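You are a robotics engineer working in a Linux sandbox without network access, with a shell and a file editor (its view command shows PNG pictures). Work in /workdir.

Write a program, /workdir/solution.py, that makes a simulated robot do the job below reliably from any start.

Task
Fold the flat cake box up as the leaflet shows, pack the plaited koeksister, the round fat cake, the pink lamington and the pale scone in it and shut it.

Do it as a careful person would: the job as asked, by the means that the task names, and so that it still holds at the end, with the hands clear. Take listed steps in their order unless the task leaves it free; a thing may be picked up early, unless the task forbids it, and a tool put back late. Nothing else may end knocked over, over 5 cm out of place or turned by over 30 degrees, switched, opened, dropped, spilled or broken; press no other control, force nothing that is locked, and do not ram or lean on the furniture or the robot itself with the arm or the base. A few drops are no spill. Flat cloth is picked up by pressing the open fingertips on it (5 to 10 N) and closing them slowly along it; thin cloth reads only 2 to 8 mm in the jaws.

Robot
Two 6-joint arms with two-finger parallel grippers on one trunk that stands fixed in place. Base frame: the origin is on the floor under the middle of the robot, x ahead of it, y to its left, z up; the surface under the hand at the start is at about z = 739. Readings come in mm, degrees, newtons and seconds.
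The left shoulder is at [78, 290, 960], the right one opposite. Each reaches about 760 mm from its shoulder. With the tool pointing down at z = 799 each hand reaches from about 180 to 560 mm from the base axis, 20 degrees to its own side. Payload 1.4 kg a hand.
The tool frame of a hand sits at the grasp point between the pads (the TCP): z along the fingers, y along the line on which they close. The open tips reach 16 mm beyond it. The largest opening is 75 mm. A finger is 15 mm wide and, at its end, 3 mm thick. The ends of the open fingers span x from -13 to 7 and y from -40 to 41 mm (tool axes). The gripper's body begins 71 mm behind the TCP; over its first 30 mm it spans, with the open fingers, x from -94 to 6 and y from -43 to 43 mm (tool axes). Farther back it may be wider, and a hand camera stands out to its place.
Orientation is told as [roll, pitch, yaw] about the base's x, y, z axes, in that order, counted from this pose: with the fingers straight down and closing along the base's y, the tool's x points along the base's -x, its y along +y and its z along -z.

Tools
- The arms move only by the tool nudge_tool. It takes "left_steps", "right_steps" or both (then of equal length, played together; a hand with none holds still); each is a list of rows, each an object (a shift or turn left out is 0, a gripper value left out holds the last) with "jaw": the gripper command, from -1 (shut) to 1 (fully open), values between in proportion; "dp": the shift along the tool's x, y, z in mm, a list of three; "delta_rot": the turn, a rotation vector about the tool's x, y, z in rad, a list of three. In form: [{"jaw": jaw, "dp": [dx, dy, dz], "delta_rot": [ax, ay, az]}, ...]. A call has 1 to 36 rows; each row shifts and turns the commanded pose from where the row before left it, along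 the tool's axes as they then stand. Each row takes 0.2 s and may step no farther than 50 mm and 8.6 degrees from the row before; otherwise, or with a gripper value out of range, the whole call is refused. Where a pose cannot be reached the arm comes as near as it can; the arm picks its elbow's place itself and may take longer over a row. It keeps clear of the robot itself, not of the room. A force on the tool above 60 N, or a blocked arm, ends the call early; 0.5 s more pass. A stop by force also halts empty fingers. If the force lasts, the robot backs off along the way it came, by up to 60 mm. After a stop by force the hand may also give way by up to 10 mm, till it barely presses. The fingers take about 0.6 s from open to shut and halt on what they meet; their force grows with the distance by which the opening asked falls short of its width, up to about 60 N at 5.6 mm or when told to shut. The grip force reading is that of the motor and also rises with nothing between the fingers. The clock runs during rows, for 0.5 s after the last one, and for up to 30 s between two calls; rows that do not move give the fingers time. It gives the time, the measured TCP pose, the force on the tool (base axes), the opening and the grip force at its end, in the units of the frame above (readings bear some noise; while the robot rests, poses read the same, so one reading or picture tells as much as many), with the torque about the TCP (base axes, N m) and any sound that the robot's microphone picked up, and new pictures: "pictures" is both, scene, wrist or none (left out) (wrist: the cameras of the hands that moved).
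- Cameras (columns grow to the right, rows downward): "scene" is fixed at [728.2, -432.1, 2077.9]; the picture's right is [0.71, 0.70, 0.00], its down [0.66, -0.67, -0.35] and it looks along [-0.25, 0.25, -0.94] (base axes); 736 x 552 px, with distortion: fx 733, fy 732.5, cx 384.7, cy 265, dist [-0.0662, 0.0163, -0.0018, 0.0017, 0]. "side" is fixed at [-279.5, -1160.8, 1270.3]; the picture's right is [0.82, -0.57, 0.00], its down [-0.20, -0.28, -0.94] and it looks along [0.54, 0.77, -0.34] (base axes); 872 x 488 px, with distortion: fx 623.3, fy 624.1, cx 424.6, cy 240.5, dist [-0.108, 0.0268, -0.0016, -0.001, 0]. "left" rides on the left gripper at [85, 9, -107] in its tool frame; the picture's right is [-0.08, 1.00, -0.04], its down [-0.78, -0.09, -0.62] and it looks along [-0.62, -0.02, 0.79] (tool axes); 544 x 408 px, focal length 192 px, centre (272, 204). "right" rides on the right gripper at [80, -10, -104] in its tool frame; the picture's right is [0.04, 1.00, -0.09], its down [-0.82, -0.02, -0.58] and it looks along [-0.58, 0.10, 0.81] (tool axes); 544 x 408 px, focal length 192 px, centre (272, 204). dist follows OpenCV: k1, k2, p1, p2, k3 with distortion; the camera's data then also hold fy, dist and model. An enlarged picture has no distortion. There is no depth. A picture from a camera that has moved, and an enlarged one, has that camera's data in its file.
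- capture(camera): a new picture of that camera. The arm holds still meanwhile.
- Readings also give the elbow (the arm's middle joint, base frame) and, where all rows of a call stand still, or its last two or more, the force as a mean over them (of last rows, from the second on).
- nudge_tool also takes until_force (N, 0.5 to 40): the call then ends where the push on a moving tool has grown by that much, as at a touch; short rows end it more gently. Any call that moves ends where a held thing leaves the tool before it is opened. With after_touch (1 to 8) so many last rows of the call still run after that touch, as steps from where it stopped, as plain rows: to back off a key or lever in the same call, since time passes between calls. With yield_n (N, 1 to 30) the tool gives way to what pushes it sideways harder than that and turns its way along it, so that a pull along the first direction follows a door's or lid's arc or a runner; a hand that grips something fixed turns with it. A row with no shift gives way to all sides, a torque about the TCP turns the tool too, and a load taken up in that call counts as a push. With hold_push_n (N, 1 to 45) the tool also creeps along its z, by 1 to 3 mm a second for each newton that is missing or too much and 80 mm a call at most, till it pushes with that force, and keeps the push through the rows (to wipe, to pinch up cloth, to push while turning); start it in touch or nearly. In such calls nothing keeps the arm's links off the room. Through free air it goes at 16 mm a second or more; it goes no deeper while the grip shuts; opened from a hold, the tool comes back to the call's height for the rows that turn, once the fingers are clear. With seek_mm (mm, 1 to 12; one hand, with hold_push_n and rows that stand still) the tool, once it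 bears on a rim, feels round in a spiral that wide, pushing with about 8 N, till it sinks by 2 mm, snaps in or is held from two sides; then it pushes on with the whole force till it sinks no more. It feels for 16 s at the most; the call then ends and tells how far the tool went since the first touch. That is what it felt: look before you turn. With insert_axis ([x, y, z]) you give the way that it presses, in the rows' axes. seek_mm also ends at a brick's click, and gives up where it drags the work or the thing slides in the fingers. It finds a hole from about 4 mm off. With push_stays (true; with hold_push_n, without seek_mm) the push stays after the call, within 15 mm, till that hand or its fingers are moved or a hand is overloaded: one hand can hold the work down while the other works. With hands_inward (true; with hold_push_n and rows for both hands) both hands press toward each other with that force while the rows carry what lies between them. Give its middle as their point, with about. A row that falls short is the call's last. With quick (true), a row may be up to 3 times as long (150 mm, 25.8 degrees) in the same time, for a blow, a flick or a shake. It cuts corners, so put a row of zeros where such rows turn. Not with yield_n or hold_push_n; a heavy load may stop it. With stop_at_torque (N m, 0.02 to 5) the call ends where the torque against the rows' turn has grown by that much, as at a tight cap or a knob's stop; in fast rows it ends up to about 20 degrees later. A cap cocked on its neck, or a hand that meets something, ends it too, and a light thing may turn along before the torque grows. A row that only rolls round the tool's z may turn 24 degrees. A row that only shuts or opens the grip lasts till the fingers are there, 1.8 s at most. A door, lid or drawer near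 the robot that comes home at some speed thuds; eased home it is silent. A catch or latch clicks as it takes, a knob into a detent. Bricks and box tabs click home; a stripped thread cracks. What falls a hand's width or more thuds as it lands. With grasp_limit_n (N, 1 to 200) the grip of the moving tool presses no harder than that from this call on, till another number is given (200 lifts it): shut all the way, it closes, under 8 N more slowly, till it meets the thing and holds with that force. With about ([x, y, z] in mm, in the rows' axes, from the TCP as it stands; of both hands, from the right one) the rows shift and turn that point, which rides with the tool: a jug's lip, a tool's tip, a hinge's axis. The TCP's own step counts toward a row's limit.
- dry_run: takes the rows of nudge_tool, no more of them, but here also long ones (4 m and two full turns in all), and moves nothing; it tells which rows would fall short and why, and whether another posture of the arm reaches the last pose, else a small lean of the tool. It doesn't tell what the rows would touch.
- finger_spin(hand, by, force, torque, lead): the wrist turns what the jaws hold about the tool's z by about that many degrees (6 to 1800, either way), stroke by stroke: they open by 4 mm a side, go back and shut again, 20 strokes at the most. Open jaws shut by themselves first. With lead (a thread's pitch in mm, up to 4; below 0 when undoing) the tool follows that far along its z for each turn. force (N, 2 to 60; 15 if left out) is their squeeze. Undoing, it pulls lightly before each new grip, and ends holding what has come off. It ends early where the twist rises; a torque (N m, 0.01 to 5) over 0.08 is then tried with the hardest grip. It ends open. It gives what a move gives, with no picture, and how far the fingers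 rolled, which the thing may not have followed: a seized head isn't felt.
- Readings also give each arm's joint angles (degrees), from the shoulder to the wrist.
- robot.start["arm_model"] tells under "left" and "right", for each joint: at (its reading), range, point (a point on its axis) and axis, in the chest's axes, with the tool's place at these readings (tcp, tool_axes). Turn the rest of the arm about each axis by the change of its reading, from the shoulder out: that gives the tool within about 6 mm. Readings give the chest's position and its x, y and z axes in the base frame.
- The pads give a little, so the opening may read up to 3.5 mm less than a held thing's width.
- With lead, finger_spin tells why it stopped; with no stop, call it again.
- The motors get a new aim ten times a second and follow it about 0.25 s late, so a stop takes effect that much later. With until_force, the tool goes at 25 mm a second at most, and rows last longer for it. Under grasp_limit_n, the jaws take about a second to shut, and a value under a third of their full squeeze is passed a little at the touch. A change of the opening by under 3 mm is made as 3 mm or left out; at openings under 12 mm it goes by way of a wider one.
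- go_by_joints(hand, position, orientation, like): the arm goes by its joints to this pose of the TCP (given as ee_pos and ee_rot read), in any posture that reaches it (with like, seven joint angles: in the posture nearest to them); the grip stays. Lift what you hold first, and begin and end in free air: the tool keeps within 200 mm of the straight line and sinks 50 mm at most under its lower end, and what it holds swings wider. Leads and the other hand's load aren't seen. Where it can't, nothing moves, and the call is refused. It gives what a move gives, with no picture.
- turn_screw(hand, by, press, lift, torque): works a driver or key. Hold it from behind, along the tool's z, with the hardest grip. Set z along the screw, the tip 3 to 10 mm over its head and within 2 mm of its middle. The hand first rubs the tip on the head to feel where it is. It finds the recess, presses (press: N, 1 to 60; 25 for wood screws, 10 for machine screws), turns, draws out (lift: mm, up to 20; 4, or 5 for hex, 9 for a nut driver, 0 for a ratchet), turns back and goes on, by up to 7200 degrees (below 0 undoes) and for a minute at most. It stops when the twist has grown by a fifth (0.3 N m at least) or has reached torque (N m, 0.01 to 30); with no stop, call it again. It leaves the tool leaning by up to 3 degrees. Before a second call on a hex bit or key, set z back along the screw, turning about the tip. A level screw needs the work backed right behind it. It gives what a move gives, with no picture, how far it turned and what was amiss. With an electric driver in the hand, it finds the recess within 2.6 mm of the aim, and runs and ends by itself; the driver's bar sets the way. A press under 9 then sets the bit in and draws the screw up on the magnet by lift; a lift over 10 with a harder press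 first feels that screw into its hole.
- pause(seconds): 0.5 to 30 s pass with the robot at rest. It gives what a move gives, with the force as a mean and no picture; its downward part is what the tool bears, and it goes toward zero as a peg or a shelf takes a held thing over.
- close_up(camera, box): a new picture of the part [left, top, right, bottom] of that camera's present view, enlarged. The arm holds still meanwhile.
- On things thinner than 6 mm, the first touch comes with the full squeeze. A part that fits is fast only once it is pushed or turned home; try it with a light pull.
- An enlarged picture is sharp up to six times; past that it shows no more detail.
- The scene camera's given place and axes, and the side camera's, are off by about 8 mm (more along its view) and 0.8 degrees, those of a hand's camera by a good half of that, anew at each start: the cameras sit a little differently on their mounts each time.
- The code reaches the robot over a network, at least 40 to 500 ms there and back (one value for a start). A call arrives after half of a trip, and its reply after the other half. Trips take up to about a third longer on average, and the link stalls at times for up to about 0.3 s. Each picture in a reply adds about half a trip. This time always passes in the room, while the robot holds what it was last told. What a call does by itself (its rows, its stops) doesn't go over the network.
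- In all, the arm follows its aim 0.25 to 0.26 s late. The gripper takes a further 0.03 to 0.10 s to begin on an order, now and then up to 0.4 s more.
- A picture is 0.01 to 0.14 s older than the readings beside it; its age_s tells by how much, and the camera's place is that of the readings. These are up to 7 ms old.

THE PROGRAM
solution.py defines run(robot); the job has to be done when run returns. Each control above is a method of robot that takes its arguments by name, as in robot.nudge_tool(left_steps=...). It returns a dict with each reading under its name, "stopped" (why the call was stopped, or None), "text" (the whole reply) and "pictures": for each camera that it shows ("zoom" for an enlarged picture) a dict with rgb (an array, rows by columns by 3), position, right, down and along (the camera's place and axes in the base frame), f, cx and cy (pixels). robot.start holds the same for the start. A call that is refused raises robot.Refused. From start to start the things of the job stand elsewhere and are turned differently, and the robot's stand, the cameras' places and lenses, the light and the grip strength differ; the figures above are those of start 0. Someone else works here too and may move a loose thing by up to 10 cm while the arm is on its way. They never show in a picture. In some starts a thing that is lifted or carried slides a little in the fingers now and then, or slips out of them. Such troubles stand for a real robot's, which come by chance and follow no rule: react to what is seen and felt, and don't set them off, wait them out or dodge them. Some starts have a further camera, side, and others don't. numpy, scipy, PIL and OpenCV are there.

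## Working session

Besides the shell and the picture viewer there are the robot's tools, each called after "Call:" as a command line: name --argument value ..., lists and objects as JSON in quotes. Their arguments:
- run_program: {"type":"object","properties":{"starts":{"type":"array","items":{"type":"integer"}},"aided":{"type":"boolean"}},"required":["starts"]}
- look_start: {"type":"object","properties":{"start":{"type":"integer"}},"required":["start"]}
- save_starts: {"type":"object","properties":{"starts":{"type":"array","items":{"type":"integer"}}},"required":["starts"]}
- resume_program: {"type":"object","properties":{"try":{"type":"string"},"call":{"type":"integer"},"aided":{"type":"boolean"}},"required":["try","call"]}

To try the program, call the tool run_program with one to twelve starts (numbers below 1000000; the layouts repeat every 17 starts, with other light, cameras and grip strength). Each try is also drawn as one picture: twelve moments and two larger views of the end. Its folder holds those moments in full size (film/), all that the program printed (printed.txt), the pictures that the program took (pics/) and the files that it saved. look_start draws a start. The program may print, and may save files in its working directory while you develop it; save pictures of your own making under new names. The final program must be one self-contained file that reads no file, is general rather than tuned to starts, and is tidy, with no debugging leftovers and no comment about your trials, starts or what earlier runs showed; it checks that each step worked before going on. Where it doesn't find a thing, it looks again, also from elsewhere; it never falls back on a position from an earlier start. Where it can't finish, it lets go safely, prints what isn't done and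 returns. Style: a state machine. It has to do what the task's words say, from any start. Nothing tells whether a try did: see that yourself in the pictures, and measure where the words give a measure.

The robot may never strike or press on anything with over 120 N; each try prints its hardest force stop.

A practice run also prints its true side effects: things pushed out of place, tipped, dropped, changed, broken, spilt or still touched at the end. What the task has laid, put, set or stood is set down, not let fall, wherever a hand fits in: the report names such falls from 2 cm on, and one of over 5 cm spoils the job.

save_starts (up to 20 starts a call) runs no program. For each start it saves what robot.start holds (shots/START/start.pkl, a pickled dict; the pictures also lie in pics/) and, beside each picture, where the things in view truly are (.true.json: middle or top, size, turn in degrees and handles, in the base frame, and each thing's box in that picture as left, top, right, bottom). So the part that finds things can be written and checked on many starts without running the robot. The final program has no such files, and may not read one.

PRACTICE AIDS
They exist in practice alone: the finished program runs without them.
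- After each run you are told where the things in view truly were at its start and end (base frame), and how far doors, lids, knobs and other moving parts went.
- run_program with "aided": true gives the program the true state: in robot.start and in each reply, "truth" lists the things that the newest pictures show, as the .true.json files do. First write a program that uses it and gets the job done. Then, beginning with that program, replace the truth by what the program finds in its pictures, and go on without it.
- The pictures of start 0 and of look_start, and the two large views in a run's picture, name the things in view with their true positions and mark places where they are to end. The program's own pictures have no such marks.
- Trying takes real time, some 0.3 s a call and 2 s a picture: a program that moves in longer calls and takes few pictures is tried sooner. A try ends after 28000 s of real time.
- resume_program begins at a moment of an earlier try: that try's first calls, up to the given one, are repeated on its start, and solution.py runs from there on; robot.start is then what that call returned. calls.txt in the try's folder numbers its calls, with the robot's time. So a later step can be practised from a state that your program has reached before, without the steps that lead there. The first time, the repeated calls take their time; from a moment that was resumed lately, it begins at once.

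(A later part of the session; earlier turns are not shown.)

```bash
cd /workdir; cat dev/k4_scene.py; cat dev/k6_cakes.py
```

```text
# ---------------------------------------------------------------- what stands on the table

TABLE_Z = 739.0
TRAY_SIZE, TRAY_RIM, TRAY_FLOOR = np.array([320.0, 132.0]), 12.0, 5.0
LEAFLET_WIDTH, LEAFLET_HEIGHT, LEAFLET_LEAN = 425.0, 300.0, 30.0


def rectangle(size):
    return np.array([(-1, -1), (1, -1), (1, 1), (-1, 1)]) * size / 2


def enclose(points):
    """The smallest rectangle round some points on a level: its pose, with x along its length, and its size."""
    middle, size, angle = cv2.minAreaRect(points[:, :2].astype(np.float32))
    return pose(turn(Z, angle + 90 * (size[1] > size[0])), (*middle, points[0, 2])), np.sort(size)[::-1]


def table_corner(top):
    """The frame of the table's near left corner, from points on its top; x points away from the robot, y to the left."""
    def reaches(angle):
        return ((((480, -200) - top[:, :2]) @ heading(angle)[:2]).max(), ((top[:, :2] - (560, 100)) @ heading(angle + 90)[:2]).max())

    R = turn(Z, min(np.arange(-15, 15.1, 0.5), key=lambda angle: np.dot(reaches(angle), (2, 1))))
    return pose(R, R @ ((top @ R)[:, 0].min(), max((top @ R)[:, 1].max(), ARM_FOOT["left"] @ R[:, 1] + 100), top[0, 2]))


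def find_leaflet(plan, palette, tray):
    """The frame of the middle of the leaflet's lower edge, with x pointing to its back."""
    bare = palette.is_table(plan.tint)
    white = ~bare & ~palette.is_card(plan.tint) & (plan.rgb[..., 1] > np.median(plan.rgb[bare & plan.shown, 1]))
    white &= (np.abs(apply(inv(tray.pose), plan.points)) > tray.half + 10).any(-1)
    frame, score = plan.match(white, bare, [rectangle((24, LEAFLET_WIDTH))], range(-45, 46, 2), (24, 16), (-1, 0))
    log('  leaf',score*10)
    return frame @ pose(p=(-12, 0, 0))


def find_tray(view, z):
    """The tray as a block."""
    plan = Plan(view, z + TRAY_RIM)
    bare = view.palette.is_table(plan.tint)
    pale = ~bare & ~view.palette.is_card(plan.tint) & (plan.rgb[..., 0] > np.median(plan.rgb[bare & plan.shown, 0]))
    pale |= view.palette.is_dough(plan.tint)
    rough, score = plan.match(pale, bare, [rectangle(TRAY_SIZE)], range(0, 180, 3), (70, 20))
    log('tray',score*10)
    if score < 0.35:
        raise Trouble("the tray isn't to be seen")
    near = (np.abs(apply(inv(rough), plan.points)[..., :2]) < TRAY_SIZE / 2 + (36, 16)).all(-1)
    frame, size = enclose(plan.points[ndimage.binary_opening(near & ~bare, iterations=5)])
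    if (np.abs(size - TRAY_SIZE) > (36, 16)).any():
        frame, size = rough, TRAY_SIZE
    return Block(shifted(frame, -TRAY_RIM * Z), np.r_[size / 2 + 2, TRAY_RIM])


def find_fixtures(view, z):
    """The table's near left corner, and blocks for the wall beside it, the leaflet's stand and the tray."""
    plan = Plan(view, z)
    bare = ndimage.binary_opening(plan.shown & view.palette.is_table(plan.tint), iterations=2)
    labels, _ = ndimage.label(bare)
    corner = table_corner(plan.points[bare & (np.bincount(labels.ravel())[labels] > 0.01 * bare.sum())])
    tray = find_tray(view, z)
    stand = find_leaflet(plan, view.palette, tray) @ pose(turn(Y, LEAFLET_LEAN)) @ pose(p=(60, 0, LEAFLET_HEIGHT / 2))
    return corner, {"wall": Block(corner @ pose(p=(0, 100, 400)), np.array([900, 100, 700])), "tray": tray,
                    "leaflet": Block(stand, np.array([60, LEAFLET_WIDTH / 2 + 10, LEAFLET_HEIGHT / 2]))}


class Place:
    """A pose for the box near the one that the arms like: clear of the fixtures, and well on the table.

    A fingertip that closes on the point pried must not have to climb the table's edge."""

    LEEWAY = np.array([14.0, 45.0, 5.0])

    def __init__(self, box, fixtures, corner, liked, pried):
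        self.fixtures, self.corner, self.liked, self.pried = fixtures, corner, liked, pried
        self.rim = apply(inv(box.pose), box.points())
        self.pose = min((pose(p=(*liked, box.pose[2, 3])) @ slid(self.LEEWAY * off)
                         for off in itertools.product(np.linspace(-2.8, 2.8, 15), repeat=3)), key=self.cost)

    def cost(self, T):
        balls = np.c_[apply(T, self.rim), np.zeros(len(self.rim))]
        inset = apply(inv(self.corner) @ T, [(-SIDE_X, 70, 0), (-SIDE_X, -250, 0), (*self.pried, 0)])[:, 0]
        lacks = np.array([30 - block_gap(balls, [self.fixtures["tray"]]), 50 - block_gap(balls, [self.fixtures["leaflet"]]),
                          22 - inset[:2].min(), 14 - abs(inset[2] - 4)])
        off = np.r_[T[:2, 3] - self.liked, bearing(T[:, 0])] / self.LEEWAY
        return off @ off + (np.maximum(lacks, 0) ** 2).sum() / 50

    def suits(self, T):
        return self.cost(T) < self.cost(self.pose) + 4


# ---------------------------------------------------------------- getting to know an arm by its pictures of the flat blank

def tip_corners(width):
    return np.array([[5.5, sign * (width / 2 + 1.1), 15.7] for sign in (-1, 1)])


def find_tips(view, mount, width):
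    """The directions in which a hand's camera sees its two dark fingertips against a lighter ground, or None."""
    found = []
    grey = cv2.GaussianBlur(view.rgb[..., :2].mean(-1), (0, 0), 0.8)
    rows, columns = np.indices(grey.shape)
    for corner in tip_corners(width):
        tip, shank = view.project(np.array([corner, corner - (4, 0, 25)]), mount)
        length, ahead = np.linalg.norm(tip - shank), unit(tip - shank)
        near = np.hypot(columns - tip[0], rows - tip[1]) < 1.1 * length
        dark, light = np.percentile(grey[near], (2, 60))
        labels, count = ndimage.label(ndimage.binary_opening(near & (grey < (dark + light) / 2)))
        if count == 0 or light < 1.6 * dark:
            return None
        finger = np.argwhere(labels == 1 + np.argmax(np.bincount(labels.ravel())[1:]))[:, ::-1]
        reach = finger @ ahead
        end = finger[reach > reach.max() - 0.05 * length].mean(0)
        found.append(end + (reach.max() - end @ ahead) * ahead)
        if np.linalg.norm(found[-1] - tip) > 0.85 * length:
            return None
    return (np.array(found) - view.centre) / view.focal


def fit_arm(arm):
    """Fit the arm's errors to its sightings (joints, camera pose) and to its fingertips' directions; gives the misses in mm."""
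    def misses(errors):
        arm.set_errors(errors)
        parts = []
        for q, camera in arm.sightings:
            off = inv(arm.true(q) @ pose(p=TIP)) @ camera @ inv(arm.mount) @ pose(p=TIP)
            parts.append(np.r_[off[:3, 3] / 0.7, np.degrees(log_rot(off[:3, :3])) / 0.15])
        for width, directions in arm.tips:
            tips = apply(inv(arm.mount), tip_corners(width))
            parts.append(450 * (tips[:, :2] / tips[:, 2:] - directions).ravel())
        return np.concatenate(parts + [errors])

    fit = least_squares(misses, arm.errors, loss="soft_l1", f_scale=2.0, max_nfev=12)
    return 0.7 * np.linalg.norm(misses(fit.x)[:6 * len(arm.sightings)].reshape(-1, 6)[:, :3], axis=1)


def survey_steps(room, arm, around, count):
    """Varied steps round a place from which the blank's edge shows well; the first show the fingertips against the card."""
    blank, lens, steps, joints, backdrop = room.box.pose, room.rig.cameras[arm.side], [], [], []
    for point in around + list(itertools.product((-50, 60), (-180, -60, 50, 160, 270), (70, 135))):
        for swing, pitch, roll in itertools.product((-80, -40, 0, 40, 80), (-10, 20, 45), (-45, -20, 0, 20, 45)):
            T = placed(attitude(bearing(ARM_FOOT[arm.side] - point) + swing, pitch, roll), point)
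            q, margin = inverse(arm.side, T)
            if margin > 9:
                camera = inv(blank) @ T @ arm.mount
                pixels = lens.project(lifted(RIM[::4], CARD), camera)
                if (lens.shows(pixels) & (pixels[:, 1] < lens.centre[1] + 25)).mean() > 0.45:
                    rays = apply(inv(blank) @ T, tip_corners(FULL_OPENING)) - camera[:3, 3]
                    behind = camera[:3, 3] - rays * camera[2, 3] / np.minimum(rays[:, 2:], -1)
                    steps.append(Step(T, FULL_OPENING))
                    joints.append(q)
                    backdrop.append(min(30, ((120, 205) - np.abs(behind[:, :2] - (0, -70))).min()))
    weights, clearance = np.array([1.5, 1.5, 1, 1, 1, 0.6]), room.gauge(arm, FULL_OPENING)
    joints, left, chosen = np.array(joints).reshape(-1, 6), list(range(len(steps))), []
    while left and len(chosen) < count:
        known = [q for q, _ in arm.sightings] + list(joints[chosen])
        worth = cdist(joints * weights, known * weights).min(1) if known else -np.linalg.norm(joints - joints.mean(0), axis=1)
        best = left.pop(np.argmax((worth + 3 * (len(chosen) < 2) * np.array(backdrop))[left]))
        chosen += [best] * bool(clearance(joints[best]) > 45)
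    return [steps[k] for k in chosen[:2] + sorted(chosen[2:], key=lambda k: joints[k, 5])]


def survey(room, arm, around, count):
    """Look at the flat blank from some more places, and fit the arm's errors to all that it has seen."""
    blank = room.box.pose
    for step in survey_steps(room, arm, around, count):
        room.go(arm, step, rest=1)
        view = room.rig.look(arm.side)
        camera = fit_camera_to_blank(view, align_roughly(view, inv(blank) @ view.pose, (inv(blank) @ arm.pose)[:3, 3]))
        if camera is None:
            continue
        arm.sightings.append((arm.q, blank @ camera))
        palette = Palette.of_blank(view, camera)
        room.rig.cameras[arm.side].palette = view.palette or palette
        beside = np.concatenate([tip_corners(arm.width + more) + 8 * X for more in (-20, 0, 20)])
        if len(arm.tips) < 3 and palette.is_card(chroma(view.sample(view.project(beside, arm.mount)))).mean() > 0.8:
            close = room.rig.look(arm.side, apply(arm.pose, tip_corners(arm.width + 70)))
            directions = find_tips(close, arm.mount, arm.width)
            arm.tips += [] if directions is None else [(arm.width, directions)]
            log('  tips',None if directions is None else 1000*directions.ravel())
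        if len(arm.sightings) == 1:
            fit_arm(arm)
    while arm.sightings:
        misses = fit_arm(arm)
        log('fit',arm.side,misses,len(arm.tips))
        if misses.max() < 3:
            break
        del arm.sightings[np.argmax(misses)]


# ---------------------------------------------------------------- the cakes

# A cake's frame lies under its middle, with x along its length.
Cake = namedtuple("Cake", "kind pose size")
CAKE_SIZES = {"round cake": (52.0, 52.0, 27.5), "lamington": (46.0, 40.0, 27.0), "koeksister": (88.0, 30.0, 20.0)}
CAKE_SEATS = (("round cake", (36, -36)), ("round cake", (-36, -36)), ("lamington", (47, 26)), ("koeksister", (-26, 24)))
PAD = np.array([-4.0, 0.0, 8.0])
SOFT_GRIP = 3.5


def cake_shape(kind):
    """Points on the surface of a cake of unit size."""
    around = np.array([heading(angle)[:2] for angle in range(0, 360, 15)])
    squareness, rings = {"round cake": (2, ((0, 0.85), (0.3, 1), (0.6, 0.95), (0.85, 0.7), (1, 0.3))),
                         "lamington": (9, ((0, 1), (0.9, 1), (1, 0.9))),
                         "koeksister": (2.6, ((0, 0.7), (0.5, 1), (1, 0.7)))}[kind]
    around = around / np.linalg.norm(around, squareness, axis=1, keepdims=True) / 2
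    return np.concatenate([lifted(around * width, z) for z, width in rings])


def fit_cake(kind, blob, eye, floor):
    """The cake standing on the floor whose outline, seen from the eye, best bounds a blob of points on a level."""
    directions = np.array([heading(angle) for angle in range(0, 360, 10)]).T
    bounds, shape, usual = (blob @ directions).max(0), cake_shape(kind), np.array(CAKE_SIZES[kind])

    def cake(v):
        return Cake(kind, shifted(slid(v), floor * Z), usual * (v[3], v[3] if kind == "round cake" else v[4], 1))

    def misses(v):
        rays = apply(cake(v).pose, shape * cake(v).size) - eye
        outline = eye + rays * (blob[0, 2] - eye[2]) / rays[:, 2:]
        return np.r_[(outline @ directions).max(0) - bounds, 25 * (v[3:] - 1)]

    fit = min((least_squares(misses, np.r_[blob.mean(0)[:2], yaw, 1, 1], x_scale=(1, 1, 3, 0.03, 0.03), max_nfev=20)
               for yaw in range(0, 180, 180 if kind == "round cake" else 45)), key=lambda fit: fit.cost)
    return cake(fit.x), np.sqrt(np.mean(fit.fun ** 2))


def blobs(mask, least):
    labels, count = ndimage.label(mask)
    return [labels == k for k in np.flatnonzero(np.bincount(labels.ravel()) > least) if k]


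def find_cakes(view, floor, low, high):
    """The cakes that stand on the level floor between two corners."""
    plan = Plan(view, floor + 15, low, high, 1.5)
    dough, icing = (ndimage.binary_fill_holes(ndimage.gaussian_filter(1.0 * (plan.shown & mask), 1.2) > 0.5)
                    for mask in (view.palette.is_dough(plan.tint), view.palette.is_icing(plan.tint)))
    parts = [("lamington", blob) for blob in blobs(ndimage.binary_opening(icing, iterations=3), 400)]
    for blob in blobs(dough, 400):
        depth = ndimage.distance_transform_edt(blob) * plan.cell
        if depth.max() < 38:
            for core in blobs(depth > 19.5, 8):
                disc = ndimage.distance_transform_edt(~core) * plan.cell
                parts.append(("round cake", blob & (disc < 21)))
                blob = blob & (disc > 22)
            parts += [("koeksister", rest) for rest in blobs(ndimage.binary_opening(blob, iterations=3), 400)]
    fits = [fit_cake(kind, plan.points[mask], view.pose[:3, 3], floor) for kind, mask in parts if mask.sum() < 3000]
    log('cakes',*[f'{c.kind[0]}{c.pose[:2,3].round()}{c.size[:2].round()}e{e:.1f}' for c,e in fits])
    return [cake for cake, miss in fits if miss < 3.5]


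def cake_block(cake):
    return Block(shifted(cake.pose, cake.size[2] / 2 * Z), cake.size * ((0.44, 0.44, 0.5) if cake.kind == "round cake" else 0.5))


class Packer:
    """The moves that pack cakes."""

    def __init__(self, rig, room):
        self.rig, self.room = rig, room

    def worth(self, arm, steps, without=()):
        """How well the arm can take these steps, its fingers keeping clear of cakes and walls too; below 0 it can't."""
        ease = self.room.ease(arm, steps, without)
        if ease < 0:
            return -np.inf
        fingers = hand_balls(steps[0].opening, arm.mount)[:2 * len(FINGER_BALLS)]
        room = block_gap(np.c_[apply(steps[0].pose, fingers[:, :3]), fingers[:, 3]], self.room.blocks(("tray", "bottom", *without)))
        return 10 + min(ease, 10) + 2 * min(room, 5)

    def holds(self, arm, cake, spare, height):
        """For each pitch and roll of the hand, the worth of its best hold on a cake, and that hold."""
        along, home = bearing(cake.pose[:, 0]), bearing(ARM_FOOT[arm.side] - cake.pose[:3, 3])
        backs = {"round cake": home + np.arange(-60, 61, 20), "lamington": along + np.arange(0, 360, 90),
                 "koeksister": along + np.array([0, 180])}[cake.kind]
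        best = {}
        for pitch, roll, back in itertools.product((5, 15, 25, 34), (-22, -11, 0, 11, 22), backs):
            opening = min(FULL_OPENING, cake.size[int(abs(cosd(back - along)) > 0.7)] + spare + abs(roll) / 4)
            T = placed(attitude(back, pitch, roll), cake.pose[:3, 3] + 0.45 * cake.size[2] * Z, PAD)
            step = above(Step(T, opening), max(0, cake.pose[2, 3] + 3 - apply(T, tip_corners(opening))[:, 2].min()))
            worth = self.worth(arm, [step, above(step, height)]) - abs(roll) / 4 - abs(pitch - 20) / 10
            if worth > best.get((pitch, roll), (0, None))[0]:
                best[pitch, roll] = (worth, step)
        return best

    def plan(self, arm, cake, seat):
        """The holds in which the arm takes a cake and sets it down on a seat, or None."""
        takes = self.holds(arm, cake, 18, 50)
        puts = self.holds(arm, cake._replace(pose=seat), 9, 65) if takes else {}
        pairs = [(takes[a][0] + puts[b][0] - tilt / 2, takes[a][1], above(puts[b][1], cake.size[0] / 3 * sind(tilt)))
                 for a, b in itertools.product(takes, puts) for tilt in [np.hypot(*np.subtract(a, b))] if tilt < 23]
        log('plan',cake.kind,len(takes),len(puts),max([p[0] for p in pairs],default=0.0))
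        return max(pairs, key=lambda pair: pair[0])[1:] if pairs else None

    def carry(self, arm, cake, take, put):
        """Look at a cake again from just above it, take it softly, and set it down."""
        self.room.go(arm, above(take, 45), rest=1, grasp_limit_n=FULL_GRIP)
        middle = cake.pose[:3, 3]
        shifts = [other.pose[:3, 3] - middle for other in find_cakes(self.rig.look(arm.side), middle[2], middle - 70, middle + 70)
                  if other.kind == cake.kind]
        shift = min(shifts, key=np.linalg.norm, default=None)
        log('  shift',shift)
        if shift is None or np.linalg.norm(shift) > 9:
            raise Trouble("the %s isn't where it was" % cake.kind)
        take = Step(shifted(take.pose, shift / 2), take.opening)
        self.rig.move(arm, [above(take, 25), take], 12)
        self.rig.move(arm, [], opening=0, rest=9, grasp_limit_n=SOFT_GRIP)
        width = arm.width
        for steps, speed in (([above(take, 20)], 8), ([above(take, 68)], 15), ([], 0), ([above(put, 12), put], 10)):
            if arm.width < max(width - 6, cake.size[1] - 14):
                self.rig.move(arm, [Step(arm.pose)] * 3 + [above(Step(arm.pose), 50)], 15, take.opening)
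                raise Trouble("the %s isn't in the fingers" % cake.kind)
            if steps:
                self.rig.move(arm, steps, speed, 0)
            else:
                self.room.go(arm, Step(above(put, 68).pose), 24)
        self.rig.move(arm, [put] * 4 + [above(put, 30), above(put, 65)], 12, min(FULL_OPENING, arm.width + 11))

    def shift_tray(self, arm, to):
        """Take the tray by its rim and slide it to a pose."""
        tray = self.room.fixtures["tray"]
        ways = []
        for point, normal in zip(*outline_samples(rectangle(2 * tray.half[:2] - 12), 38)):
            for back, pitch, roll in itertools.product((90, -90), (0, 15, 30), (-20, -10, 0, 10, 20)):
                T = placed(attitude(bearing(normal) + back, pitch, roll), (*point, TRAY_FLOOR + pitch / 12))
                way = [Step(blend(tray.pose, to, s) @ T, 24) for s in (0, 0.5, 1)]
                lever = cross(apply(tray.pose, T[:3, 3]) - tray.pose[:3, 3], unit(to[:3, 3] - tray.pose[:3, 3]))[2]
                ways.append((self.worth(arm, way[::2]) - abs(lever) / 12 - (abs(roll) + pitch) / 8, way))
        worth, way = max(ways, key=lambda pair: pair[0])
        log('tray',worth,way[0].pose[:3,3],way[0].pose[:3,2]*10)
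        if worth < -10:
            raise Trouble("the %s hand can't get at the tray" % arm.side)
        self.room.go(arm, above(way[0], 45), grasp_limit_n=FULL_GRIP)
        self.rig.move(arm, [way[0], way[0]._replace(force=-1.5 * Z)], 12)
        self.rig.move(arm, [], opening=0, rest=5, grasp_limit_n=20)
        self.rig.look(arm.side, apply(arm.pose, tip_corners(120)))
        self.rig.move(arm, way[1:], 8, 0, rest=2)
        self.rig.move(arm, [Step(arm.pose)], opening=0)
        self.rig.move(arm, [Step(arm.pose)] * 3 + [above(Step(arm.pose), 45)], 12, 24, grasp_limit_n=FULL_GRIP)
        self.room.fixtures["tray"] = tray._replace(pose=to)
```

```bash
cd /workdir; cat dev/k5_fold.py
```

```text
# ---------------------------------------------------------------- folding card

INNER, MIDDLE, OUTER = -1, 0, 1
PITCHES = (0, 10, -10, 20, 30)
# For each crease: the places along it, and the pitches of the hand, from which to choose.
STANCES = {"near side": ((0, 25, -25), PITCHES), "far side": ((0, 25, -25), PITCHES), "flap": ((0, 25, -25), PITCHES),
           "near wing": ((-15, -30, 0), PITCHES), "far wing": ((15, 30, 0), PITCHES), "top": ((0,), (23,)),
           "front": ((0,), (23, 12, 0))}


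class Stance:
    """How a hand stands at a crease. The frame has x along the crease, y toward the panel's edge, z up from the table."""

    def __init__(self, frame, back, pitch):
        self.frame, self.axes = frame, attitude(back, pitch)
        self.tip = TIP + 5.5 * np.clip(pitch / 5, -1, 1) * X

    def step(self, y, z, roll, width=0.0, finger=MIDDLE, inward=0.0, down=0.0):
        """One fingertip at (y, z), the hand leaning inward by roll, and pushing inward and down with so many newtons."""
        part = self.tip + finger * width / 2 * self.axes[1]
        return Step(self.frame @ placed(turn(X, roll) @ self.axes, (0, y, z), part), width,
                    self.frame[:3, :3] @ (0, -inward, -down), part)

    def place(self, arm, finger):
        """Where one of the arm's fingertips is now, as (y, z)."""
        return apply(inv(self.frame) @ arm.pose, self.tip + finger * arm.width / 2 * self.axes[1])[1:]


def lineage(name):
    return [name, *lineage(PANELS[name][0])] if PANELS[name][0] else []


def withdrawn(step, distance):
    return Step(backed(step.pose, distance), step.opening)


def above(step, height):
    return Step(shifted(step.pose, height * Z), step.opening)


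class Hands:
    """The moves that fold card."""

    def __init__(self, rig, room, box):
        self.rig, self.room, self.box = rig, room, box

    def crease_frame(self, name, along=0.0):
        _, point, axis, outline = PANELS[name]
        middle = point + axis * (along + axis[:2] @ ((outline.min(0) + outline.max(0)) / 2 - point[:2]))
        return self.box.pose @ pose(np.array([axis, cross(Z, axis), Z]).T, middle * (1, 1, 0))

    def edge(self, name):
        """How far out from its crease, and how high above it, a panel's free edge is."""
        last = {"top": "inner", "front": "top"}.get(name, name)
        _, point, axis, outline = PANELS[last]
        corner = outline[np.argmax(outline @ cross(Z, axis)[:2])]
        return apply(inv(self.crease_frame(name)) @ self.box.frames()[last], (*corner, CARD / 2))[1:] - (0, CARD / 2)

    def slope(self, name):
        return bearing(self.edge(name))

    def expect(self, name, angle):
        self.box.folds.update({"top": 0.35 * angle, "inner": 0.65 * angle} if name == "top" else {name: angle})

    def stance(self, arm, name, steps, choices=None):
        """The easiest way for the arm to stand at a crease and take steps(stance)."""
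        (places, pitches, backs), best = (*(choices or STANCES[name]), (180, 0))[:3], (-np.inf, None)
        for (k, along), (m, pitch), back in itertools.product(enumerate(places), enumerate(pitches), backs):
            if best[0] < 14 - 1.5 * (k + m):
                stance = Stance(self.crease_frame(name, along), back, pitch)
                ease = self.room.ease(arm, steps(stance), [n for n in PANELS if name in lineage(n)])
                best = max(best, (min(ease, 14) - 1.5 * (k + m) - 100 * (ease < 0), stance), key=lambda pair: pair[0])
        if best[0] < -50:
            raise OutOfReach("the %s hand can't get at the %s" % (arm.side, name))
        log('stance',name,best[0],apply(inv(self.box.pose),best[1].frame[:3,3]),best[1].axes[:,0]*10)
        return best[1]

    def pry(self, arm, name, top=38.0, squeeze=10):
        """Stand one fingertip on the card behind a crease, pinch the panel's edge with the other, and lever it up."""
        reach, height = self.edge(name)
        inside = np.clip(66 - reach, 12, 13 if height < 6 else 45)
        wide = min(FULL_OPENING, inside + reach + 10)
        lean = -np.degrees(1.1 * CARD / (wide - 8))

        def hand(stance, width, roll, down=0.0, inward=0.0):
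            return stance.step(-inside, 0 if down else CARD, roll, width, INNER, inward, down)

        stance = self.stance(arm, name, lambda s: [above(hand(s, wide, lean), height + 22), hand(s, wide, lean, 22),
                                                   hand(s, wide, top, 22)])
        way = [(15, 70), (13, 40), (1, 20)] if name == "front" else [(0, height + 25)]
        way = [stance.step(out - inside, z, lean, wide, INNER) for out, z in way]
        self.room.go(arm, way[0], grasp_limit_n=FULL_GRIP)
        self.rig.move(arm, way[1:] + [hand(stance, wide, lean, down) for down in (0, 0.1, 20)], 20, rest=1)
        for _ in range(6):
            width = arm.width
            self.rig.move(arm, [hand(stance, width - 8, lean, 21)], 20, 0, 3, grasp_limit_n=squeeze)
            if width - arm.width < 0.5 or arm.grip > 0.6 * squeeze:
                break
        if height < 6:
            self.rig.move(arm, [hand(stance, inside + reach, roll, 22) for roll in lean + np.arange(0.5, 7, 0.5)], 20, 0)
        self.rig.move(arm, [hand(stance, arm.width - inside * roll / 55, roll, 22, max(0, roll / 12))
                            for roll in np.linspace(lean + 7, top, 6)], 30, 0)
        self.rig.wait(3)
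        inside = -stance.place(arm, INNER)[0]
        self.rig.move(arm, [hand(stance, arm.width + 15, top - 2, 12), hand(stance, FULL_OPENING, top - 9, 10), hand(stance, FULL_OPENING, 15),
                            above(hand(stance, FULL_OPENING, 5), height + 32)], 20, FULL_OPENING, grasp_limit_n=FULL_GRIP)
        self.expect(name, 24 + 0.85 * np.degrees(np.arctan2(height, reach)))

    def take(self, arm, name, later):
        """Take a raised panel by its faces, in a stance that allows the later steps; gives that and the panel's angle."""
        reach, height = self.edge(name)
        now, length = np.degrees(np.arctan2(height, reach)), np.hypot(reach, height)
        first = min(max(now - 90, -22), now - 56)
        spread = length * sind(90 + first - now)

        def astride(stance):
            return [stance.step(reach + 11, height + 16, first / 3, reach + 18, OUTER),
                    stance.step(reach + 10, height - 6, first * 0.7, (reach + spread) / 2 + 18, OUTER),
                    stance.step(reach + 8 + (height - 4) * sind(first), max(4, 14 + spread * sind(first)), first, spread + 17, OUTER)]

        stance = self.stance(arm, name, lambda s: astride(s) + later(s))
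        self.room.go(arm, astride(stance)[0], grasp_limit_n=FULL_GRIP)
        self.rig.move(arm, astride(stance)[1:], 15)
        self.rig.move(arm, [stance.step(-16 * sind(first), CARD / 2 + 16 * cosd(first), first)], 6, 0, 4, grasp_limit_n=30)
        return stance, first + 90

    def flatten(self, arm, name, angle, hold=0):
        """Stand one fingertip on the card, and push a standing panel over toward it with the other."""
        reach, height = self.edge(name)
        inside, top = min(67 - reach, 1.12 * np.hypot(reach, height)), 35.0
        first = np.clip(np.degrees(np.arctan2(height, reach)) - 65, -2, 15)

        def hand(stance, width, roll, down=0.0, inward=0.0):
            return stance.step(-inside, 0 if down else CARD, roll, width, INNER, inward, down)

        def pushed(stance, fold):
            roll = np.clip(fold - 72, first, top)
            slant = 90 + roll - fold
            touch = np.hypot(reach, height) * sind(slant) if slant > 0 else inside * sind(roll) * np.tan(np.radians(slant))
            return hand(stance, min(FULL_OPENING, inside * cosd(roll) + touch + 1.5), roll, 24, roll / 9)

        stance = self.stance(arm, name, lambda s: [above(hand(s, FULL_OPENING, first), 62), pushed(s, angle)])
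        self.room.go(arm, above(hand(stance, FULL_OPENING, first), height + 14), grasp_limit_n=FULL_GRIP)
        self.rig.move(arm, [hand(stance, FULL_OPENING, first, down) for down in (0, 0.1, 20)], 20)
        folds = np.arange(angle, np.degrees(np.arctan2(height, reach)) - 10, -7)[::-1]
        for part in np.array_split(folds, 3):
            self.rig.move(arm, [pushed(stance, fold) for fold in part], 30, grasp_limit_n=15)
        if hold:
            self.rig.wait(hold)
        inside = -stance.place(arm, INNER)[0]
        self.rig.move(arm, [hand(stance, width, top - 3, 12) for width in np.linspace(arm.width, FULL_OPENING, 4)[1:]]
                      + [hand(stance, FULL_OPENING, 18, 4), hand(stance, FULL_OPENING, 12), above(hand(stance, FULL_OPENING, 8), 62)], 20)
        self.expect(name, 0.57 * angle)

    def swing_ear(self, arm, name, angle, hold=0):
        """Take a standing ear by its faces, press its side wall on the table so that the box stays, and turn it in."""
        side, _, _, outline = PANELS[name]
        corner = np.sign(outline[0])
        sense, now = corner[0] * corner[1], self.box.folds[name]
        hinge = self.box.pose @ pose(turn(PANELS[side][2], min(self.box.folds[side] - 90, -1)), np.r_[corner * (SIDE_X, EAR_Y), 0])
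        seat = apply(hinge, (0, -35 * corner[1], 0))

        def hand(fold, down=0.0, yaw=None):
            T = hinge @ placed(attitude(180 + sense * ((fold if yaw is None else yaw) - 90)), 39 * heading(90 * corner[1] + sense * fold) + 34 * Z)
            return Step(T, 50, -down * Z, apply(inv(T), seat))

        last = 0.59 * angle
        first = next((fold for fold in np.arange(max(now, -15), 90, 5) if arm.joints(hand(fold))[1] > 4), now)
        self.room.go(arm, above(hand(now, yaw=first), 34), grasp_limit_n=FULL_GRIP)
        self.rig.move(arm, [hand(now, yaw=first), hand(first)])
        now = first
        self.rig.move(arm, [], opening=0, rest=4, grasp_limit_n=45)
        for part in np.array_split(np.linspace(now, angle, 21), 4):
            self.rig.move(arm, [hand(fold, 15) for fold in part], opening=0)
        if hold:
            self.rig.wait(hold)
        self.rig.move(arm, [hand(fold, 15) for fold in np.linspace(angle, last, 9)[1:]] + [hand(last)], opening=0)
        self.rig.move(arm, [hand(last)] * 3 + [above(hand(last), 34)], opening=36, grasp_limit_n=FULL_GRIP)
        self.expect(name, 0.58 * angle)

    def tuck(self, arm):
        """Push the raised inner wall over the ears and down with one fingertip, and shut the jaws on the doubled wall."""
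        now = self.box.folds["front"]
        slope = now + self.box.folds["top"] + self.box.folds["inner"]

        def hand(stance, angle, push=0.0):
            front, top = np.interp(angle, (slope, 205), (now, 90)), self.box.folds["top"] + 2 * push
            wall = inv(self.crease_frame("front")) @ self.box.pose @ panel_poses({"front": front, "top": top, "inner": angle - front - top})["inner"]
            _, y, z = apply(wall, (0, PANELS["inner"][1][1] + np.interp(angle, (130, 180, 235), (30, 35, 41)), 0))
            outside = 59 * cosd(front) + np.interp(angle, (200, 235), (17, 6))
            return stance.step(y, z, np.interp(angle, (180, 235), (0, -14)), min(outside - y, FULL_OPENING), INNER, -push * wall[1, 2], -push * wall[2, 2])

        stance = self.stance(arm, "front", lambda s: [above(hand(s, slope), 25), hand(s, 200), s.step(-3.4, 22, 18, down=8)],
                             ((0, -20, 20), PITCHES))
        self.room.go(arm, above(hand(stance, slope), 25), grasp_limit_n=FULL_GRIP)
        for part in np.array_split(np.linspace(slope, 235, 10), 5):
            self.rig.move(arm, [hand(stance, angle, (angle - slope) / 40) for angle in part], 10)
        self.rig.move(arm, [stance.step(-7, 18, -12, down=6)], 4, rest=3, grasp_limit_n=30)
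        z = stance.place(arm, MIDDLE)[1]
        for roll in (0, 9, 18, 27, 36):
            self.rig.move(arm, [stance.step(-3.4 + roll / 4, z, roll, down=8)], 6, rest=3, grasp_limit_n=30)
        self.rig.move(arm, [stance.step(5, z, 33, down=6)], opening=0, rest=2, grasp_limit_n=6)
        self.rig.move(arm, [stance.step(5, z, 33)], opening=70, rest=2, grasp_limit_n=FULL_GRIP)
        self.rig.move(arm, [stance.step(-3.4, 50, 0), stance.step(-3.4, 95, 0)], 20, 70)
        self.box.folds.update(front=90.0, top=85.0, inner=95.0)

    def press_top(self, arm, force=25):
        """Press on the top of the doubled wall with the ends of both fingers."""
        def steps(back):
            T = self.box.pose @ placed(attitude(back), (0, EAR_Y, HEIGHT + CARD))
            return [above(Step(T, 60), 25), Step(T, 60), Step(T, 60, -force * Z)]

        way = max(map(steps, (90, 270)), key=lambda way: self.room.ease(arm, way))
        self.room.go(arm, way[0], grasp_limit_n=FULL_GRIP)
        self.rig.move(arm, way[1:], 15, rest=2)
        return way[1::-1]

    def hold_front(self, arm):
        """Hold the box by its doubled wall."""
        def steps(stance):
            return [stance.step(-3.4, 85, 0, 36), stance.step(-3.4, 36, 0, 36), stance.step(-3.4, 36, 0, 36, down=6)]

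        stance = self.stance(arm, "front", steps, ((0, -25), (20, 30, 40)))
        self.room.go(arm, steps(stance)[0], grasp_limit_n=FULL_GRIP)
        self.rig.move(arm, steps(stance)[1:2], 15)
        self.rig.move(arm, [], opening=0, rest=4, grasp_limit_n=30)
        self.rig.move(arm, steps(stance)[2:], opening=0)
        return steps(stance)[1::-1]

    def on_lid(self, crease, panel, along, off, **folds):
        """The place (y, z) by a crease of a point that is so far along a panel of the lid, and off its outer face."""
        frame = inv(self.crease_frame(crease)) @ self.box.pose @ panel_poses({**self.box.folds, **folds})[panel]
        return apply(frame, (0, PANELS[panel][1][1] - along, -off))[1:]

    def raise_lid(self, arm, crease=112.0, angle=78.0):
        """Take the raised flap by its faces, crease it, and swing the lid and the back wall up by it."""
        def hand(stance, swing, flap, down=0.0):
            return stance.step(*self.on_lid("flap", "flap", 16, -CARD / 2, back=swing, flap=flap), swing + flap - 90, down=down)

        stance, now = self.take(arm, "flap", lambda s: [hand(s, 0, crease), hand(s, angle, 52)])
        self.rig.move(arm, [hand(stance, 0, flap, 4) for flap in np.linspace(now, crease, 6)], 20, rest=1)
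        self.rig.wait(4)
        self.rig.move(arm, [hand(stance, 0, flap) for flap in np.linspace(crease, 66, 5)], 20)
        for part in np.array_split(np.linspace(0, angle, 12), 3):
            self.rig.move(arm, [hand(stance, swing, max(52, 64 - swing)) for swing in part])
        self.rig.wait(4)
        last = 0.52 * angle
        self.rig.move(arm, [hand(stance, swing, 56) for swing in np.linspace(angle, last, 6)])
        self.rig.move(arm, [hand(stance, last, 62)] * 3 + [withdrawn(hand(stance, last, 62), 50)], opening=50, grasp_limit_n=FULL_GRIP)
        self.box.folds.update(back=28.0, flap=57.0)

    def pin_front(self, arm):
        """Hold the box on the table by pressing on the top of its doubled wall, clear of the flap's way."""
        def steps(stance):
            return [stance.step(-3, HEIGHT + z, -52) for z in (25, 10, 3)] + [stance.step(-3, HEIGHT + 3, -52, down=8)]

        stance = self.stance(arm, "front", steps, ((0,), (20, 30, 10)))
        self.room.go(arm, steps(stance)[0], grasp_limit_n=FULL_GRIP)
        self.rig.move(arm, steps(stance)[1:], 10)
        return [steps(stance)[2], stance.step(10, HEIGHT + 8, -52), stance.step(40, HEIGHT + 15, -52)]

    def lower_lid(self, arm, angle=68.0):
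        """Push the lid up with one fingertip and the back wall upright with the other, and roll the lid down."""
        def push(stance, back, lid, along, width=0.0, off=0.0):
            return stance.step(*self.on_lid("back", "lid", along, off, back=back, lid=lid), -66, width, INNER)

        def fork(stance, lid):
            y, z = self.on_lid("back", "lid", 62, 0, back=90, lid=lid) - (0, 36)
            return stance.step(0, 36, -np.degrees(np.arctan2(z, -y)), FULL_OPENING, OUTER)

        now = self.box.folds["back"], self.box.folds["lid"]
        stance = self.stance(arm, "back", lambda s: [push(s, *now, 105, off=22), push(s, 65, 35, 70, 75), fork(s, 30), fork(s, angle)],
                             ((0,), (30, 20, 40)))
        self.room.go(arm, withdrawn(push(stance, *now, 105, off=22), 45), grasp_limit_n=FULL_GRIP)
        self.rig.move(arm, [push(stance, *now, 105, off=22)], 20)
        self.rig.guide(arm, [push(stance, *np.maximum(now, folds), *rest) for *folds, rest in (
            (0, 0, (100,)), (50, 3, (95,)), (60, 15, (88, 40)), (65, 30, (78, 75)), (72, 40, (68, 75)), (82, 36, (62, 75)))]
                       + [fork(stance, lid) for lid in (32, 40, 48, 55, 62, angle, angle)], 45)
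        return stance

    def roll_lid(self, arm, stance, lids):
        def fork(stance, lid):
            y, z = self.on_lid("back", "lid", 68, 0, back=90, lid=lid) - (0, 36)
            return stance.step(0, 36, -np.degrees(np.arctan2(z, -y)), FULL_OPENING, OUTER)

        self.rig.guide(arm, [fork(stance, lid) for lid in lids], 45)

    def tuck_flap(self, arm):
        """Push the flap in with the shut fingers, and lead it down behind the front wall."""
        y, z = self.on_lid("front", "flap", 27, 1.5)
        stance = self.stance(arm, "front", lambda s: [s.step(y + 18, z + 18, -40), s.step(-14, 58, -40)], ((0,), (20, 30, 40)))
        self.room.go(arm, stance.step(y + 18, z + 18, -40), grasp_limit_n=FULL_GRIP)
        way = [(y + 5, z + 5), *np.linspace((y, z), (-14, 76), 5)[1:], (-14, 74), (-13, 66), (-12, 58)]
        self.rig.guide(arm, [stance.step(*place, -40) for place in way], 60)
        return [stance.step(*place, -40) for place in ((-8, 58), (-3, 58), (5, 59), (25, 66))]

    def slide(self, arm, name, to):
        """Take a standing wall by its faces and slide the box to a pose."""
        angle = self.box.folds[name]

        def steps(stance):
            hold = stance.step(-3.4 if name == "front" else 36 * cosd(angle), 34, np.clip(angle - 90, -5, 0), 44)
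            way = [Step(blend(self.box.pose, to, s) @ inv(self.box.pose) @ hold.pose, 44) for s in (0, 0.33, 0.67, 1)]
            return [above(hold, 45), *way, above(way[-1], 45)]

        way = steps(self.stance(arm, name, steps, ((0, -30, 30), (20, 10, 30, 0, -10))))
        self.room.go(arm, way[0], grasp_limit_n=FULL_GRIP)
        self.rig.move(arm, way[1:2], 15)
        self.rig.move(arm, [], opening=0, rest=4, grasp_limit_n=40)
        self.rig.move(arm, way[2:-1], 12, 0, rest=2)
        self.rig.move(arm, way[-2:-1] * 3 + way[-1:], opening=44, grasp_limit_n=FULL_GRIP)
        self.box.pose = to

    def coax(self, arm, to):
        """Press both fingertips on the flat card and draw it toward a pose."""
        start, seat = self.box.pose, placed(attitude(180), (-22, 0, CARD))
        self.room.go(arm, above(Step(start @ seat, FULL_OPENING), 25), grasp_limit_n=FULL_GRIP)
        pull = 2.5 * unit(to[:3, 3] - start[:3, 3]) - 6 * Z
        self.rig.move(arm, [Step(start @ seat), Step(start @ seat, force=-6 * Z)], 20)
        self.rig.move(arm, [Step(blend(start, to, s) @ seat, force=pull) for s in (0.25, 0.5, 0.75, 1)], 15, rest=2)
        self.rig.move(arm, [Step(arm.pose), above(Step(arm.pose), 25)], 20)
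```

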